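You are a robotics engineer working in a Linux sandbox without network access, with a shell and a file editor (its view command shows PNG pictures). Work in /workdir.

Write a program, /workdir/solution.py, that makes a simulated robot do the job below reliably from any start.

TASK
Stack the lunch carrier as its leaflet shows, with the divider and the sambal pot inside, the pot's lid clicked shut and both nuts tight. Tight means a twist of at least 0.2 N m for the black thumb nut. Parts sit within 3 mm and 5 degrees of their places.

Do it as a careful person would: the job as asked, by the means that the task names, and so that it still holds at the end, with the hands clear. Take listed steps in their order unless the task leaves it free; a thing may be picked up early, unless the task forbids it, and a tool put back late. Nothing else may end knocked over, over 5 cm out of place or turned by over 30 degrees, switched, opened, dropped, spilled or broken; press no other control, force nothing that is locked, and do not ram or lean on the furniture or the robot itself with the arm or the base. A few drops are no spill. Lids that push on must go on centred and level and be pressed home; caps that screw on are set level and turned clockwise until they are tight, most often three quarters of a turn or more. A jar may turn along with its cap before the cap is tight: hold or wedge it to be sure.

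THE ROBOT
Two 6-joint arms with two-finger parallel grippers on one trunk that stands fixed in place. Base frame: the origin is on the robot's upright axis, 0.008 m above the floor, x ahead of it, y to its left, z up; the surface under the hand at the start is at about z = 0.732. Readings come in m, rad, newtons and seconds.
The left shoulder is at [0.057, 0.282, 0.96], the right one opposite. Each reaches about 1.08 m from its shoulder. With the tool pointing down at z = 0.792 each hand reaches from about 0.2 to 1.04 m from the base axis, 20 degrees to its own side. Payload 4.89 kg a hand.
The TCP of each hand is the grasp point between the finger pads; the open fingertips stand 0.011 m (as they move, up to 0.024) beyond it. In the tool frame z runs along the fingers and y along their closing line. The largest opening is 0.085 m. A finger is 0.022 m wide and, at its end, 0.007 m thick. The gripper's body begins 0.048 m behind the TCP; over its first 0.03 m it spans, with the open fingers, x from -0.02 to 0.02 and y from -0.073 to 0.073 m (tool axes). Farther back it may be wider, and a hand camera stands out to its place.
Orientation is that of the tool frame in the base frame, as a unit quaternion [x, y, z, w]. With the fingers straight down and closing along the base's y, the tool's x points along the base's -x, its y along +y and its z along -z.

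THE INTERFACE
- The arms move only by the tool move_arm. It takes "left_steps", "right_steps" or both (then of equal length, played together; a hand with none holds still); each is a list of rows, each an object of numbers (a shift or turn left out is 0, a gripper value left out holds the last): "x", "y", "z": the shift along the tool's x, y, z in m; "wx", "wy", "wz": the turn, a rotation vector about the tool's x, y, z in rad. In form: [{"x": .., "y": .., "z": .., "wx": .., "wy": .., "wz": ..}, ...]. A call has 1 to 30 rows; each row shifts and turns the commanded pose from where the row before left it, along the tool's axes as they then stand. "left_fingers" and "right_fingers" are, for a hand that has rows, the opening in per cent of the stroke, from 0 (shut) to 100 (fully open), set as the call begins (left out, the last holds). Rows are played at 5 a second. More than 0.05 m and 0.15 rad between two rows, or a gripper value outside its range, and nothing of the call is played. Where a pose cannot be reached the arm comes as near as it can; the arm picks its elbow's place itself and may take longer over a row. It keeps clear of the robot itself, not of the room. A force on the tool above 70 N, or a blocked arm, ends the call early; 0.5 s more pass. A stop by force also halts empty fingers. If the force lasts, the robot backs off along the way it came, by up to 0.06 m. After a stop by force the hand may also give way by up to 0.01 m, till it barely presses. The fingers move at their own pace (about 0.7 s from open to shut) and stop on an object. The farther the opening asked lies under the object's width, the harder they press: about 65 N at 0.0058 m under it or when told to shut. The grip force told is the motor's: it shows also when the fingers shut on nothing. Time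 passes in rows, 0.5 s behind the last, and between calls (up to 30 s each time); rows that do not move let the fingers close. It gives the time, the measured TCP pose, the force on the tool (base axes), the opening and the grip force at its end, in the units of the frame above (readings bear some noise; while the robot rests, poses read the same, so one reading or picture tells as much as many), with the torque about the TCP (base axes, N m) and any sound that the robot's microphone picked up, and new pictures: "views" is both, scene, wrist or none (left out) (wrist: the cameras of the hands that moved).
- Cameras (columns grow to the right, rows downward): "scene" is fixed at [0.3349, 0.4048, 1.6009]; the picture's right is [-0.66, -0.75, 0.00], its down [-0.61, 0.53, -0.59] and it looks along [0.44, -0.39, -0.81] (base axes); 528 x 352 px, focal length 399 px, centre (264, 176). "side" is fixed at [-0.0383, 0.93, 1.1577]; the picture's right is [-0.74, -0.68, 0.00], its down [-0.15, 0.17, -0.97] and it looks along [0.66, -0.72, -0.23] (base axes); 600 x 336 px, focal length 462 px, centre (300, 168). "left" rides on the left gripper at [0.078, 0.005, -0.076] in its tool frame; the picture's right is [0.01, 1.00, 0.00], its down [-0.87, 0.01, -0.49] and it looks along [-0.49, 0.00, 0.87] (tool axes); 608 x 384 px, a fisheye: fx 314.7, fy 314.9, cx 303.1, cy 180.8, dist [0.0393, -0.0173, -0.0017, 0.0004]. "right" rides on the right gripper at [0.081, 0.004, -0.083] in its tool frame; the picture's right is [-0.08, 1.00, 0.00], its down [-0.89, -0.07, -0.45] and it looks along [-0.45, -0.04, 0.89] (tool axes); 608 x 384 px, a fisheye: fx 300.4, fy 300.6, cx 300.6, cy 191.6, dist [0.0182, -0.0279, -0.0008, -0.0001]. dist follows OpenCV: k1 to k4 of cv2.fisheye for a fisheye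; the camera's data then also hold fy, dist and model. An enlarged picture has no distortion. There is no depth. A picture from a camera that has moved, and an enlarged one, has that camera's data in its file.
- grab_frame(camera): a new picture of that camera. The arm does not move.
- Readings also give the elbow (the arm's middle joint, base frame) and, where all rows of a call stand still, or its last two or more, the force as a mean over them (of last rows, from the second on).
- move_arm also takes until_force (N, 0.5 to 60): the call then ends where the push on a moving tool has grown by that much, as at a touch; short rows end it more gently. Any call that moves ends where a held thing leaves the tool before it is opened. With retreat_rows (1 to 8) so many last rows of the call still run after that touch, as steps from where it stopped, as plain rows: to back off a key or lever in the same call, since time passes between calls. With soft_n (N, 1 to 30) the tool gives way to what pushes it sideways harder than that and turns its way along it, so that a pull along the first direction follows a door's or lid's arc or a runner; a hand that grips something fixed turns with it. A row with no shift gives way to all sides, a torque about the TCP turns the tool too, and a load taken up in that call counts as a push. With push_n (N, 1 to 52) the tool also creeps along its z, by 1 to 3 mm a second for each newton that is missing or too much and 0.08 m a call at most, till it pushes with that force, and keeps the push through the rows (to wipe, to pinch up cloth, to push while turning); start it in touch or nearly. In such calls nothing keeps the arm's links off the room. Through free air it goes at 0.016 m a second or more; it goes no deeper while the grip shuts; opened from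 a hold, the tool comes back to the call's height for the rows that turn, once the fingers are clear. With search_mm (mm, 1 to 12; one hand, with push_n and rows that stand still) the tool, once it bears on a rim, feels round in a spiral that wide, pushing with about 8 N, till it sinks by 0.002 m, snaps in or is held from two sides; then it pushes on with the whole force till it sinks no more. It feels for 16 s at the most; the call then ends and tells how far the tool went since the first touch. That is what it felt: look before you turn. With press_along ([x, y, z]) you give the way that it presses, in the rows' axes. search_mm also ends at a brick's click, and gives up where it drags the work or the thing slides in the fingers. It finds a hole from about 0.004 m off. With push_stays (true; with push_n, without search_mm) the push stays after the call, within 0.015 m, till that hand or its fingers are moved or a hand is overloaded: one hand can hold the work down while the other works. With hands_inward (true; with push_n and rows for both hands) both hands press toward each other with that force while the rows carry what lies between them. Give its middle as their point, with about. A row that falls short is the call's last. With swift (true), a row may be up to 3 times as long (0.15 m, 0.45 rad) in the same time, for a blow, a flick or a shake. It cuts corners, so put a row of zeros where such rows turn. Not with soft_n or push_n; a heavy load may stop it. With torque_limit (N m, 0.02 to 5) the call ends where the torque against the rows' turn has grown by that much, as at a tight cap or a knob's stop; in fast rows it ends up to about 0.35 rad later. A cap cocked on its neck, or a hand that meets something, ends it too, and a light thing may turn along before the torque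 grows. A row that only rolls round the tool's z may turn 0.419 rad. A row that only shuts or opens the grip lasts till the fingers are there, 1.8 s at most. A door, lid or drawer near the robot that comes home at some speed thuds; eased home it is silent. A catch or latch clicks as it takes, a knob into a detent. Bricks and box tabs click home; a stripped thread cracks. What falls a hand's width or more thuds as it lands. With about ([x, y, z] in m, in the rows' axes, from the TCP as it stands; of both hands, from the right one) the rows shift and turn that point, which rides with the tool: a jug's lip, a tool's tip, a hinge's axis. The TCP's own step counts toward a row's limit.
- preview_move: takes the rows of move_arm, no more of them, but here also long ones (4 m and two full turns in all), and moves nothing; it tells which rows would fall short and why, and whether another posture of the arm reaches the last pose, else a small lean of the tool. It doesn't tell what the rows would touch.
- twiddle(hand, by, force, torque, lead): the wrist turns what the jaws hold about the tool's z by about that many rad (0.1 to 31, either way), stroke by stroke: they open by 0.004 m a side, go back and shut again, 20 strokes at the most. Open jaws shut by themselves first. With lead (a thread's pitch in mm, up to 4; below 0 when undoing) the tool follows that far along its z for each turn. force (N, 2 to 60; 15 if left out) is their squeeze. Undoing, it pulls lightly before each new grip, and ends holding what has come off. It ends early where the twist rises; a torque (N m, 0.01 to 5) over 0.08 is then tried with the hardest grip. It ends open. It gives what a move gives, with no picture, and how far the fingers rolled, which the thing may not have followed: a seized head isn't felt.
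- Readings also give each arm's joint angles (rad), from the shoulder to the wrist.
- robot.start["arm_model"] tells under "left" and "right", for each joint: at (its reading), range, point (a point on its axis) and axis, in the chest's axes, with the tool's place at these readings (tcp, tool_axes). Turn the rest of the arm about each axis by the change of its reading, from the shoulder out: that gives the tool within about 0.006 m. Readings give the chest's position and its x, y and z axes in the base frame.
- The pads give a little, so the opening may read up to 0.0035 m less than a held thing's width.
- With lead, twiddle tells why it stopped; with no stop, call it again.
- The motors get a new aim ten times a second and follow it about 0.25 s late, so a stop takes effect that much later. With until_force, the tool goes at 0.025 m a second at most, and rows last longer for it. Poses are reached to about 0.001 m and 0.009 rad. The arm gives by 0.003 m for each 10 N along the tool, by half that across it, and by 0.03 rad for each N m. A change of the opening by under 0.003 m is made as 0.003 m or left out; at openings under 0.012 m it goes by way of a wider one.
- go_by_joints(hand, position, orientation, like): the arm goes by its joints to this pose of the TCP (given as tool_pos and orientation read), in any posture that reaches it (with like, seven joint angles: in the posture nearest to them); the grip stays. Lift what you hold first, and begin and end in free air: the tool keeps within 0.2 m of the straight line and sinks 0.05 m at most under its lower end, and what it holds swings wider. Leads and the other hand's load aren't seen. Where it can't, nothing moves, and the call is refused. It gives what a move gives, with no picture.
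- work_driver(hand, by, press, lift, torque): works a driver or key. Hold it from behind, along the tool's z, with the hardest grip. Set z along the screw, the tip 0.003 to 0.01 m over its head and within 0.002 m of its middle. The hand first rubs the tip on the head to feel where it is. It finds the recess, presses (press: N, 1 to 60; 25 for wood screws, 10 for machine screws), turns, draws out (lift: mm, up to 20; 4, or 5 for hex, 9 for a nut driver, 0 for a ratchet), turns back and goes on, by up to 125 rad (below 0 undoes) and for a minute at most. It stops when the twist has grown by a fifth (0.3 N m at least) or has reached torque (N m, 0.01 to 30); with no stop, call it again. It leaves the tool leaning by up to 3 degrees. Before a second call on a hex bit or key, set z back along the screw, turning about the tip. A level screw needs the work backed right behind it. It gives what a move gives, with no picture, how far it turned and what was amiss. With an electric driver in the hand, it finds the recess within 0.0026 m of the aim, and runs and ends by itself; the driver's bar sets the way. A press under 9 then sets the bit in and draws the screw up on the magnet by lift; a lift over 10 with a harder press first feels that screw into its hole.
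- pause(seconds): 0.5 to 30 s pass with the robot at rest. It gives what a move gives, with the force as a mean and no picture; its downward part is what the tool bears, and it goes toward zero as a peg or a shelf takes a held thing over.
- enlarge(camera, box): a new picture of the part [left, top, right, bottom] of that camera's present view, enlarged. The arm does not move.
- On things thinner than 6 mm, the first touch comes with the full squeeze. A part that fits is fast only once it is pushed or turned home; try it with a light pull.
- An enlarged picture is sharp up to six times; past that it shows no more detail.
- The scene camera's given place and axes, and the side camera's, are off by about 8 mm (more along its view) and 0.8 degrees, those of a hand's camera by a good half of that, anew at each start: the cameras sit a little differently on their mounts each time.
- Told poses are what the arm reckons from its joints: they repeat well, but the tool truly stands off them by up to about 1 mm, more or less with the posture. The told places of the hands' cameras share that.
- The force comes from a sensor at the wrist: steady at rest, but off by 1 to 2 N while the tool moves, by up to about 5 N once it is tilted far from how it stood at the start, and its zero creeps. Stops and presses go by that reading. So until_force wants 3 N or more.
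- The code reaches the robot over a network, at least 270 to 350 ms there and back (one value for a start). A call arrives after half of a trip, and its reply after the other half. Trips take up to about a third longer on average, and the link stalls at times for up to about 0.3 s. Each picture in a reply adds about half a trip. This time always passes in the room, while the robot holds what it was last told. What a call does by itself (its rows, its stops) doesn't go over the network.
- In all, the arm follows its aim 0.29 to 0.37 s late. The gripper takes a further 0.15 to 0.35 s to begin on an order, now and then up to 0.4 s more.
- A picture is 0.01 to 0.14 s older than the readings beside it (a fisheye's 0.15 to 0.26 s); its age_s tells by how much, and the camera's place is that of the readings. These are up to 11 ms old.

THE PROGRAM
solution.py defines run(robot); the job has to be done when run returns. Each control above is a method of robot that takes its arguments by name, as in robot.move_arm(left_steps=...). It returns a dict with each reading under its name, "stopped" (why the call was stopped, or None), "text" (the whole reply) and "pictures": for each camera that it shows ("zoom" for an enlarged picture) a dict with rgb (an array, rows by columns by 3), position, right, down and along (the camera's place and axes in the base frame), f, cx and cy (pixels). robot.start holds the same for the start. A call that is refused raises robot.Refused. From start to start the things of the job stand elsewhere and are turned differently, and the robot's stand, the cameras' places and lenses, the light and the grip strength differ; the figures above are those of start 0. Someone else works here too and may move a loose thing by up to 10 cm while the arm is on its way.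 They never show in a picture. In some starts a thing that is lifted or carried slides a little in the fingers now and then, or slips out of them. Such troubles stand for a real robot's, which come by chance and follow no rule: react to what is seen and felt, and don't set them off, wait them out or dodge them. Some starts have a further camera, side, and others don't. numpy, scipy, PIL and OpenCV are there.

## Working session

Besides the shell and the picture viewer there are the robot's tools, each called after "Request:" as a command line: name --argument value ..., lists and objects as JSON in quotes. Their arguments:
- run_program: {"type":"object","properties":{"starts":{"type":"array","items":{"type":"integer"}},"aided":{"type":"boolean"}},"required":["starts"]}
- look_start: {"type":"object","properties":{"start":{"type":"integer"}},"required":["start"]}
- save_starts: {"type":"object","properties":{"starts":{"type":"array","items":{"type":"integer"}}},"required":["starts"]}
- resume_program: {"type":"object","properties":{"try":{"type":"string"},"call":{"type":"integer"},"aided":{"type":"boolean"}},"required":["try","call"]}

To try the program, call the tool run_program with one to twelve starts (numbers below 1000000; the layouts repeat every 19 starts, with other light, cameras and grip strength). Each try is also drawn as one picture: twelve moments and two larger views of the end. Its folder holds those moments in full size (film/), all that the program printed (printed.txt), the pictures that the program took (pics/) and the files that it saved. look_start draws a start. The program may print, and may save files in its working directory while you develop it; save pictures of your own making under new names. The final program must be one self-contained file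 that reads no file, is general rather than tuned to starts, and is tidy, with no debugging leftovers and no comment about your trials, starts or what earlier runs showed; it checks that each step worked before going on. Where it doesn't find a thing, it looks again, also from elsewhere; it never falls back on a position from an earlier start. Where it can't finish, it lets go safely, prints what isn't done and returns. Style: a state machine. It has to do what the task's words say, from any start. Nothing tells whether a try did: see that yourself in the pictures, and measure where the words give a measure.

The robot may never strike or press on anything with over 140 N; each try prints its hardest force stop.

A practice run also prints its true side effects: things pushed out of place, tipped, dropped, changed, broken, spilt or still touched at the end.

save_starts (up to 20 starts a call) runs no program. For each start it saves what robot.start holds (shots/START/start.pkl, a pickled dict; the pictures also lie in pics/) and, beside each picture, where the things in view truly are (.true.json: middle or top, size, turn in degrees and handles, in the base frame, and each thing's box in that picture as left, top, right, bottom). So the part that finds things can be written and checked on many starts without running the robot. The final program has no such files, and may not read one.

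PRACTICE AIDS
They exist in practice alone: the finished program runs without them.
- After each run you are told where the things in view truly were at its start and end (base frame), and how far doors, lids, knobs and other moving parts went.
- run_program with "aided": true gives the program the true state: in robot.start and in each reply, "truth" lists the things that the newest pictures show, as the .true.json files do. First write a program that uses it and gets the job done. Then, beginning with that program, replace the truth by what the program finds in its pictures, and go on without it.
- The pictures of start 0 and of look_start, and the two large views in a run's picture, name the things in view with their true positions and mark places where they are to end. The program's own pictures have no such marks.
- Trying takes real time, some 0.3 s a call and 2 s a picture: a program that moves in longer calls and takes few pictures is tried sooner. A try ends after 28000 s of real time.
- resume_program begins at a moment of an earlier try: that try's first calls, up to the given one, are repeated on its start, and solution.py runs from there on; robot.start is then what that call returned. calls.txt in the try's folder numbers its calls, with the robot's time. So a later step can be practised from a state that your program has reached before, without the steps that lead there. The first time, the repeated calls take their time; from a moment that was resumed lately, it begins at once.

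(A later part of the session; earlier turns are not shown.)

```bash
cd /workdir && ls -la . src dev && cat src/10_geom.py
```

```text
.:
total 76
drwxr-xr-x  8 agent agent  4096 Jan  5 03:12 .
drwxr-xr-x 22 root  root   4096 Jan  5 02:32 ..
drwxr-xr-x  2 agent agent  4096 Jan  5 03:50 dev
drwxr-xr-x  2 agent agent  4096 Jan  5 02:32 pics
drwxr-xr-x 26 agent agent  4096 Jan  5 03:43 runs
drwxr-xr-x 22 agent agent  4096 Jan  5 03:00 shots
-rw-r--r--  1 agent agent 40812 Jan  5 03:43 solution.py
drwxr-xr-x  2 agent agent  4096 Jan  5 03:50 src
drwxr-xr-x  3 agent agent  4096 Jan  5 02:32 start0

dev:
total 82540
drwxr-xr-x 2 agent agent     4096 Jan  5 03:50 .
drwxr-xr-x 8 agent agent     4096 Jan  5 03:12 ..
-rw-r--r-- 1 agent agent      137 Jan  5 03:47 DC.json
-rw-r--r-- 1 agent agent       35 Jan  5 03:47 DD.json
-rw-r--r-- 1 agent agent      140 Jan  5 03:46 DH.json
-rw-r--r-- 1 agent agent      159 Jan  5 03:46 DL.json
-rw-r--r-- 1 agent agent       78 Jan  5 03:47 DN.json
-rw-r--r-- 1 agent agent       47 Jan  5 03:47 DO.json
-rw-r--r-- 1 agent agent       97 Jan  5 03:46 DP.json
-rw-r--r-- 1 agent agent      227 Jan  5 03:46 DT.json
-rw-r--r-- 1 agent agent     2186 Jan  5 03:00 base0.py
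-rw-r--r-- 1 agent agent    41320 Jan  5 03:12 collect.py
-rw-r--r-- 1 agent agent 84330156 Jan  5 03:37 fingers.pkl
-rw-r--r-- 1 agent agent     2128 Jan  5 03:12 hand0.py
-rw-r--r-- 1 agent agent     1160 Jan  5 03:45 learn.py
-rw-r--r-- 1 agent agent     2605 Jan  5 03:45 lib.py
-rw-r--r-- 1 agent agent      861 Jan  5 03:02 mont.py
-rw-r--r-- 1 agent agent     3588 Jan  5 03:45 shapes_p.py
-rw-r--r-- 1 agent agent     6441 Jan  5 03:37 sift_mounts.pkl
-rw-r--r-- 1 agent agent     1165 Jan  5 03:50 t_spot.py
-rw-r--r-- 1 agent agent    31322 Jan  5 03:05 truth.json
-rw-r--r-- 1 agent agent    31452 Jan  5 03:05 truth0.py

src:
total 52
drwxr-xr-x 2 agent agent  4096 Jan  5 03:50 .
drwxr-xr-x 8 agent agent  4096 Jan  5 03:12 ..
-rw-r--r-- 1 agent agent  5295 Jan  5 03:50 10_geom.py
-rw-r--r-- 1 agent agent 10401 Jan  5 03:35 20_solids.py
-rw-r--r-- 1 agent agent  1864 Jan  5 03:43 22_hand_shape.py
-rw-r--r-- 1 agent agent  3789 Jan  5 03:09 25_calib.py
-rw-r--r-- 1 agent agent  5452 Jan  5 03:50 30_parts.py
-rw-r--r-- 1 agent agent  6543 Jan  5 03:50 35_find.py
from copy import copy

import cv2
import numpy as np
from scipy.optimize import least_squares
from scipy.spatial.transform import Rotation

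MM = 0.001
X, Y, Z = np.eye(3)


# ---------------------------------------------------------------- geometry

def unit(v):
    v = np.asarray(v, float)
    return v / np.maximum(np.linalg.norm(v, axis=-1, keepdims=True), 1e-12)


def wrap(angle, period=2 * np.pi):
    return (angle + period / 2) % period - period / 2


def frame(position=(0, 0, 0), rotation=np.eye(3)):
    """A pose as a 4 x 4 matrix."""
    pose = np.eye(4)
    pose[:3, :3] = rotation
    pose[:3, 3] = position
    return pose


def turn(rotvec):
    return frame(rotation=Rotation.from_rotvec(rotvec).as_matrix())


def twist(six):
    """The pose for a shift (first three) and a rotation vector (last three)."""
    return frame(six[:3]) @ turn(six[3:6])


def inverse(pose):
    return frame(-pose[:3, :3].T @ pose[:3, 3], pose[:3, :3].T)


def apply(pose, points):
    return np.asarray(points, float) @ pose[:3, :3].T + pose[:3, 3]


def shifted(pose, by):
    return frame(by) @ pose


def at_height(pose, z):
    return shifted(pose, (z - pose[2, 3]) * Z)


def rotvec_of(pose):
    return Rotation.from_matrix(pose[:3, :3]).as_rotvec()


def yaw_of(pose):
    return np.arctan2(pose[1, 0], pose[0, 0])


def tilt_of(pose):
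    return np.arccos(np.clip(pose[2, 2], -1, 1))


def upright(position, yaw=0.0):
    return frame(position) @ turn(yaw * Z)


def gap(a, b):
    """Distance and angle between two poses."""
    return np.linalg.norm(a[:3, 3] - b[:3, 3]), np.linalg.norm(rotvec_of(inverse(a) @ b))


def hand_pose(position, yaw=0.0, lean=0.0):
    """Fingers down; at yaw 0 the camera is on the robot's side, and a lean tips the fingers away from it."""
    return upright(position, yaw) @ turn((np.pi - lean) * Y)


def hand_yaw(pose):
    return np.arctan2(-pose[0, 1], pose[1, 1])


class View:
    """A picture with its camera. `mount` is the measured error of the camera's told place."""

    def __init__(self, picture, mount=np.eye(4)):
        self.rgb = np.ascontiguousarray(picture["rgb"])
        axes = np.column_stack([picture["right"], picture["down"], picture["along"]])
        self.told = frame(picture["position"], Rotation.from_matrix(axes).as_matrix())
        self.pose = self.told @ mount
        self.focal = np.array([picture["f"], picture.get("fy", picture["f"])])
        self.dist = picture["dist"] if picture.get("model") == "fisheye" else None
        self.centre = np.array([picture["cx"], picture["cy"]]) - (0.0 if self.dist is None else 0.5)
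        self.size = np.array(self.rgb.shape[1::-1])
        self.free = np.ones(self.rgb.shape[:2], np.uint8)
        self.screens = []
        self._lab = None

    @property
    def eye(self):
        return self.pose[:3, 3]

    @property
    def lab(self):
        if self._lab is None:
            smooth = cv2.GaussianBlur(self.rgb.astype(np.float32) / 255, (0, 0), 0.7)
            self._lab = cv2.cvtColor(smooth, cv2.COLOR_RGB2Lab)
        return self._lab

    def _bend(self, angle):
        return 1 + sum(k * angle ** (2 * i + 2) for i, k in enumerate(self.dist))

    def project(self, points, pose=None):
        local = apply(inverse(self.pose if pose is None else pose), points)
        if self.dist is None:
            return self.centre + self.focal * local[..., :2] / np.maximum(local[..., 2:], 1e-3)
        radius = np.maximum(np.linalg.norm(local[..., :2], axis=-1, keepdims=True), 1e-9)
        angle = np.minimum(np.arctan2(radius, local[..., 2:]), 1.45)
        return self.centre + self.focal * local[..., :2] / radius * angle * self._bend(angle)

    def local_rays(self, pixels):
        flat = (np.asarray(pixels, float) - self.centre) / self.focal
        radius = np.maximum(np.linalg.norm(flat, axis=-1, keepdims=True), 1e-9)
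        angle = np.arctan(radius)
        if self.dist is not None:
            for _ in range(8):
                angle = np.minimum(radius / self._bend(angle), 1.45)
        return np.concatenate([flat / radius * np.sin(angle), np.cos(angle)], axis=-1)

    def rays(self, pixels):
        return self.local_rays(pixels) @ self.pose[:3, :3].T

    def on_level(self, pixels, z):
        rays = self.rays(pixels)
        return self.eye + rays * (z - self.eye[2]) / rays[..., 2:]

    def shows(self, pixels, margin=3):
        inside = np.all((pixels >= margin) & (pixels <= self.size - 1 - margin), axis=-1)
        whole = np.clip(np.rint(pixels), 0, self.size - 1).astype(int)
        return inside & (self.free[whole[..., 1], whole[..., 0]] > 0)

    def sample(self, pixels, image=None):
        """Colours (Lab, unless another image is given) at an array of pixels."""
        image = self.lab if image is None else image
        grid = np.asarray(pixels, np.float32).reshape(-1, pixels.shape[-2], 2)
        values = cv2.remap(image, grid, None, cv2.INTER_LINEAR, borderMode=cv2.BORDER_REPLICATE)
        return values.reshape(pixels.shape[:-1] + image.shape[2:])

    def hide(self, corners):
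        """Marks as unusable what lies behind the convex body with these corners."""
        pixels = np.clip(self.project(corners), -20000, 20000).astype(np.int32)
        cv2.fillConvexPoly(self.free, cv2.convexHull(pixels), 0)
```

```bash
cd /workdir && cat src/20_solids.py src/22_hand_shape.py src/25_calib.py
```

```text
# ---------------------------------------------------------------- solids (sizes in mm)

class Solid:
    """A piece of a part. Its edges are rows of point, tangent and weight."""

    def __init__(self, at=(0, 0, 0), rotvec=(0, 0, 0), spacing=3.0):
        self.pose = frame(at) @ turn(rotvec)
        self.back = inverse(self.pose)
        self.spacing = spacing

    def line(self, start, end, weight):
        start, end = np.asarray(start, float), np.asarray(end, float)
        count = max(1, round(np.linalg.norm(end - start) / self.spacing))
        share = (np.arange(count)[:, None] + 0.5) / count
        return np.hstack([start + share * (end - start), np.tile([*unit(end - start), weight], (count, 1))])

    def edges(self, eye):
        rows = np.vstack([np.zeros((0, 7))] + self.own_edges(apply(self.back, eye)))
        rows = rows[rows[:, 6] > 0]
        return np.hstack([apply(self.pose, rows[:, :3]), rows[:, 3:6] @ self.pose[:3, :3].T, rows[:, 6:]])

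    def covers(self, points, eye):
        points = apply(self.back, points)
        return self.own_covers(points, unit(apply(self.back, eye) - points))

    def corners(self):
        return apply(self.pose, self.own_corners())


class Turned(Solid):
    """A body of revolution; its profile is rows of radius, height and the weight of that circle."""

    def __init__(self, profile, flank=1.0, **placing):
        super().__init__(**placing)
        self.profile, self.flank = np.array(profile, float), flank
        self.circles = [self.circle(*row) for row in self.profile if row[0] > 0]

    def circle(self, radius, z, weight):
        count = max(12, 4 * round(np.pi * radius / 2 / self.spacing))
        angle = (np.arange(count) + 0.5) * 2 * np.pi / count
        cos, sin, one = np.cos(angle), np.sin(angle), np.ones(count)
        return np.column_stack([radius * cos, radius * sin, z * one, -sin, cos, 0 * one, weight * one])

    def own_edges(self, eye):
        rows = list(self.circles)
        away, bearing = np.hypot(eye[0], eye[1]), np.arctan2(eye[1], eye[0])
        for (r0, z0, _), (r1, z1, _) in zip(self.profile, self.profile[1:]):
            if r0 == r1 and z1 - z0 > 4 and away > 1.3 * r0:
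                for angle in bearing + np.array([-1, 1]) * np.arccos(r0 / away):
                    foot = [r0 * np.cos(angle), r0 * np.sin(angle)]
                    rows.append(self.line(foot + [z0], foot + [z1], self.flank))
        return rows

    def own_covers(self, points, rays):
        hit = np.zeros(len(points), bool)
        for (r0, z0, _), (r1, z1, _) in zip(self.profile, self.profile[1:]):
            if z0 == z1:
                way = (z0 - points[:, 2]) / (rays[:, 2] + 1e-12)
                radius = np.linalg.norm(points[:, :2] + way[:, None] * rays[:, :2], axis=1)
                hit |= (way > 0.2) & ((radius - r0) * (radius - r1) <= 0)
                continue
            slope = (r1 - r0) / (z1 - z0)
            here, growth = r0 + slope * (points[:, 2] - z0), slope * rays[:, 2]
            a = np.sum(rays[:, :2] ** 2, axis=1) - growth ** 2 + 1e-12
            b = np.sum(rays[:, :2] * points[:, :2], axis=1) - here * growth
            root = b ** 2 - a * (np.sum(points[:, :2] ** 2, axis=1) - here ** 2)
            for sign in (-1, 1):
                way = (sign * np.sqrt(np.abs(root)) - b) / a
                z = points[:, 2] + way * rays[:, 2]
                hit |= (root > 0) & (way > 0.2) & ((z - z0) * (z - z1) <= 0)
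        return hit

    def own_corners(self):
        radius, heights = self.profile[:, 0].max(), self.profile[:, 1]
        return [[radius * np.cos(a), radius * np.sin(a), z]
                for a in np.arange(16) * np.pi / 8 for z in (heights.min(), heights.max())]


class Block(Solid):
    """A box; its edges are its own twelve, or the lines (start, end, weight) that are given."""

    def __init__(self, low, high, weight=1.0, lines=None, **placing):
        super().__init__(**placing)
        self.low, self.high = np.minimum(low, high), np.maximum(low, high)
        if lines is None:
            corners = self.own_corners()
            lines = [(a, b, weight) for i, a in enumerate(corners) for b in corners[:i] if np.sum(a != b) == 1]
        self.lines = [self.line(*line) for line in lines]

    def own_edges(self, eye):
        return self.lines

    def own_covers(self, points, rays):
        ways = (np.array([self.low, self.high])[:, None] - points) / (rays + 1e-12)
        return ways.max(axis=0).min(axis=1) > np.maximum(ways.min(axis=0).max(axis=1), 0) + 0.2

    def own_corners(self):
        return np.array([np.where([i & 1, i & 2, i & 4], self.high, self.low) for i in range(8)], float)


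class Body:
    """Solids at a pose, and the factor by which they are larger than their drawn sizes."""

    def __init__(self, solids, pose, scale=1.0):
        self.solids, self.pose, self.scale = solids, pose, scale
        self.match = 0.0

    @property
    def position(self):
        return self.pose[:3, 3]

    def point(self, local):
        return apply(self.pose, np.asarray(local, float) * MM * self.scale)

    def local(self, points):
        return apply(inverse(self.pose), points) / (MM * self.scale)

    def corners(self):
        return self.point(np.vstack([solid.corners() for solid in self.solids]))

    def covers(self, points, eye):
        points, eye = self.local(points), self.local(eye)
        return np.any([solid.covers(points, eye) for solid in self.solids], axis=0)

    def outline(self, view):
        """The edges that a view can see: points in space, their pixels, normals in the picture and weights."""
        rows = np.vstack([solid.edges(self.local(view.eye)) for solid in self.solids])
        points = self.point(rows[:, :3])
        pixels = view.project(points)
        seen = view.shows(pixels)
        for body in [self] + view.screens:
            seen &= ~body.covers(points, view.eye)
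        along = unit(view.project(self.point(rows[:, :3] + 0.1 * rows[:, 3:6])) - pixels)
        return points[seen], pixels[seen], (along[:, ::-1] * [1, -1])[seen], rows[seen, 6]


# ---------------------------------------------------------------- fitting solids to pictures

def edge_marks(view, pixels, normals, reach, keep=5):
    """The strongest colour edges within `reach` pixels along each normal: their offsets and strengths."""
    step = max(0.75, reach / 22)
    offsets = np.arange(-np.ceil(reach / step) - 2, np.ceil(reach / step) + 3) * step
    line = pixels[:, None] + offsets[:, None] * normals[:, None]
    along = (normals[:, ::-1] * [1, -1])[:, None]
    colours = np.mean([view.sample(line + k * along) for k in (-2.4, -1.2, 0, 1.2, 2.4)], axis=0)
    change = np.linalg.norm(colours[:, 2:] - colours[:, :-2], axis=2) / (0.4 + colours[:, 1:-1, 0] / 80)
    left, middle, right = change[:, :-2], change[:, 1:-1], change[:, 2:]
    peak = np.where((middle > left) & (middle >= right) & view.shows(line[:, 2:-2], 1), middle, 0)
    place = offsets[2:-2] + step * np.clip((right - left) / (2 * (2 * middle - left - right) + 1e-9), -0.5, 0.5)
    best = np.argsort(-peak, axis=1)[:, :keep]
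    peak = np.maximum(np.take_along_axis(peak, best, 1) - 1.0, 0)
    return np.take_along_axis(place, best, 1), peak / (peak + 4.0)


def edge_equations(body, views, reach):
    """Per edge point: how it moves with the pose, the scale and each view's drift, and the edges near it (m)."""
    slopes, offsets, strengths, weights, grain = [], [], [], [], []
    for index, view in enumerate(views):
        points, pixels, normals, weight = body.outline(view)
        if len(points) < 8:
            continue
        push = np.column_stack([np.sum((view.project(points + 1e-4 * axis) - pixels) * normals, axis=1) / 1e-4
                                for axis in body.pose[:3, :3].T])
        pixel = 1 / np.linalg.norm(push, axis=1)
        push, lever = unit(push), apply(inverse(body.pose), points)
        drift = np.zeros((len(points), 2 * len(views)))
        drift[:, 2 * index:2 * index + 2] = normals
        offset, strength = edge_marks(view, pixels, normals, max(reach / np.median(pixel), 3))
        slopes.append(np.column_stack([push, np.cross(lever, push), np.sum(lever * push, axis=1), drift]))
        offsets.append(offset * pixel[:, None])
        strengths.append(strength)
        weights.append(weight)
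        grain.append(pixel)
    return [np.concatenate(rows) for rows in (slopes, offsets, strengths, weights, grain)] if slopes else None


def fit(guess, views, spread, reach=4 * MM, drift=0.15 * MM):
    """The body near `guess` whose edges lie best on those in the views.

    `spread` tells how far it may be expected to shift, turn (its own axes) and grow; `match` of the result is
    the share of its edges that were found."""
    body = Body(guess.solids, guess.pose, guess.scale)
    stiffness = 1 / (np.r_[spread, np.full(2 * len(views), drift)] + 1e-7) ** 2
    state = np.zeros(len(stiffness))
    for width in np.geomspace(reach, 0.7 * MM, 4):
        equations = edge_equations(body, views, width + 0.5 * MM)
        if equations is None:
            body.match = 0.0
            break
        slopes, offsets, strengths, weights, grain = equations
        finest = np.maximum(0.5 * grain, 0.15 * MM)
        move = np.r_[np.zeros(7), state[7:]]
        state[7:] = 0
        for share in (0.7, 0.6, 0.5, 0.4, 0.33, 0.27, 0.22):
            blur = np.maximum(share * width, finest)
            pull = strengths * np.exp(-0.5 * ((offsets - (slopes @ move)[:, None]) / blur[:, None]) ** 2)
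            total = pull.sum(axis=1) + 1e-9
            trust = weights * total / (total + 0.3) / (2 * blur) ** 2
            move = np.linalg.solve((slopes.T * trust) @ slopes + np.diag(stiffness),
                                   (slopes.T * trust) @ (np.sum(pull * offsets, axis=1) / total) - stiffness * state)
        state += move
        body.pose, body.scale = body.pose @ twist(move), body.scale * (1 + move[6])
        near = np.exp(-0.5 * ((offsets - (slopes @ move)[:, None]) / (1.5 * finest[:, None])) ** 2)
        body.match = np.average(np.max(near * np.minimum(2 * strengths, 1), axis=1), weights=weights)
    return body


def leeway(shift, rise, tilt, yaw, growth=0.0):
    """A `spread` for fit: shift and rise in mm, tilt and yaw in rad."""
    return np.array([shift * MM, shift * MM, rise * MM, tilt, tilt, yaw, growth])


# ---------------------------------------------------------------- the gripper's shape (tool axes)

FULL_OPENING = 0.0855
PAD = dict(rubber=1.37, thick=6.6, length=37.5, half=11.0, corner=1.42, tip=0.0)


def fingertip(opening):
    """How far the fingertips stand beyond the TCP at this opening."""
    return np.sqrt(0.05715 ** 2 - (opening / 2 - 0.0055) ** 2) - 0.0324


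def pad_solids(opening):
    tip, solids = fingertip(opening) / MM + PAD["tip"], []
    heel, half, corner = tip - PAD["length"], PAD["half"], PAD["corner"]
    for side in (-1, 1):
        face, seam, back = side * (opening / 2 / MM + np.array([0, PAD["rubber"], PAD["thick"]]))
        lines = [((half, y, heel + 1), (half, y, tip - 6), 1) for y in (seam, back)]
        lines += [((-half, face, heel + 1), (-half, face, tip - 6), 1),
                  ((-6, face, tip), (6, face, tip), 2),
                  ((half, seam, heel), (half, back, heel), 3),
                  ((half - corner, seam, tip - corner), (half - corner, back, tip - corner), 3)]
        solids.append(Block((-half, face, heel), (half, back, tip - 8), lines=lines, spacing=1.0))
    return solids


def hide_gripper(view, tool, opening):
    """Marks the picture's parts that a gripper covers."""
    tip, face = fingertip(opening) / MM, opening / 2 / MM
    blocks = [Block((-38, -45, -48), (38, 45, -70))]
    for side in (-1, 1):
        blocks += [Block((-11.8, side * (face - 0.6), tip + 0.6), (11.8, side * (face + 8.5), tip - 40)),
                   Block((-10, side * (face + 7), tip - 8), (10, side * (face + 17), tip - 40)),
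                   Block((-15, side * (face + 1), tip - 37), (17, side * (face + 26), tip - 50)),
                   Block((-20, side * min(face, 18), tip - 46), (21, side * max(face + 34, 55), -65))]
    for block in blocks:
        view.hide(apply(tool, block.corners() * MM))


# ---------------------------------------------------------------- camera calibration

class Level:
    """A regular grid on a horizontal plane; a view sampled on it looks as if taken from straight above."""

    def __init__(self, low, high, z, step):
        self.low, self.z, self.step = np.asarray(low, float)[:2], z, step
        xs, ys = np.meshgrid(np.arange(low[0], high[0], step), np.arange(low[1], high[1], step))
        self.points = np.dstack([xs, ys, np.full_like(xs, z)])

    def place(self, cells):
        cells = np.asarray(cells, float)
        return np.concatenate([self.low + cells * self.step, np.full(cells.shape[:-1] + (1,), self.z)], axis=-1)

    def picture(self, view, image=None):
        pixels = view.project(self.points)
        return view.sample(pixels, image), view.shows(pixels)


def cross_rays(eye_a, rays_a, eye_b, rays_b):
    """Where pairs of rays come closest, and the angle by which they miss each other."""
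    normal = np.cross(rays_a, rays_b)
    square = np.maximum(np.sum(normal ** 2, axis=-1), 1e-9)
    base = eye_b - eye_a
    along_a = np.sum(np.cross(base, rays_b) * normal, axis=-1) / square
    along_b = np.sum(np.cross(base, rays_a) * normal, axis=-1) / square
    lever = np.sum(np.cross(base, rays_a) ** 2 + np.cross(base, rays_b) ** 2, axis=-1)
    miss = np.sum(base * normal, axis=-1) / np.sqrt(lever + 1e-12)
    return (eye_a + rays_a * along_a[..., None] + eye_b + rays_b * along_b[..., None]) / 2, miss


def match_spots(views, level):
    """Spots seen in two views each: the views' indices and the rays in camera axes."""
    sift = cv2.SIFT_create(2500, contrastThreshold=0.012, enable_precise_upscale=True)
    found = []
    for view in views:
        grey, valid = level.picture(view, cv2.cvtColor(view.rgb, cv2.COLOR_RGB2GRAY))
        spots = sift.detect(grey, cv2.erode(valid.astype(np.uint8), np.ones((9, 9))))
        spots = [cv2.KeyPoint(*at, size, 0) for at, size in {(s.pt, s.size) for s in spots if s.size < 14}]
        spots, marks = sift.compute(grey, spots)
        places = level.place(np.reshape([s.pt for s in spots], (-1, 2)))
        found.append((view.local_rays(view.project(places)), marks))
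    rows = [np.zeros((0, 8))]
    for a, (rays_a, marks_a) in enumerate(found):
        for b, (rays_b, marks_b) in enumerate(found[:a]):
            if min(len(rays_a), len(rays_b)) < 2:
                continue
            pairs = cv2.BFMatcher().knnMatch(marks_a, marks_b, k=2)
            rows += [[a, b, *rays_a[best.queryIdx], *rays_b[best.trainIdx]]
                     for best, second in pairs if best.distance < 0.72 * second.distance]
    rows = np.vstack(rows)
    return rows[:, 0].astype(int), rows[:, 1].astype(int), rows[:, 2:5], rows[:, 5:8]


def triangulate(poses, matches):
    a, b, rays_a, rays_b = matches
    return cross_rays(poses[a, :3, 3], np.einsum("nij,nj->ni", poses[a, :3, :3], rays_a),
                      poses[b, :3, 3], np.einsum("nij,nj->ni", poses[b, :3, :3], rays_b))


def calibrate(views, level):
    """The error of a hand camera's told place, from views of one scene; also the spots that agree with it."""
    told = np.array([view.told for view in views])
    matches = match_spots(views, level)
    expected = np.array([4 * MM] * 3 + [0.008] * 3)
    error = np.zeros(6)
    for tolerance in (0.02, 0.01, 0.005, 0.002, 0.001, 0.0006, 0.0006):
        miss = triangulate(told @ twist(error), matches)[1]
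        weight = 1 / (1 + (miss / (2 * tolerance)) ** 2) / 0.001
        error = least_squares(lambda e: np.r_[weight * triangulate(told @ twist(e), matches)[1], e / expected],
                              error, x_scale=expected).x
    spots, miss = triangulate(told @ twist(error), matches)
    return twist(error), spots[np.abs(miss) < 0.001]
```

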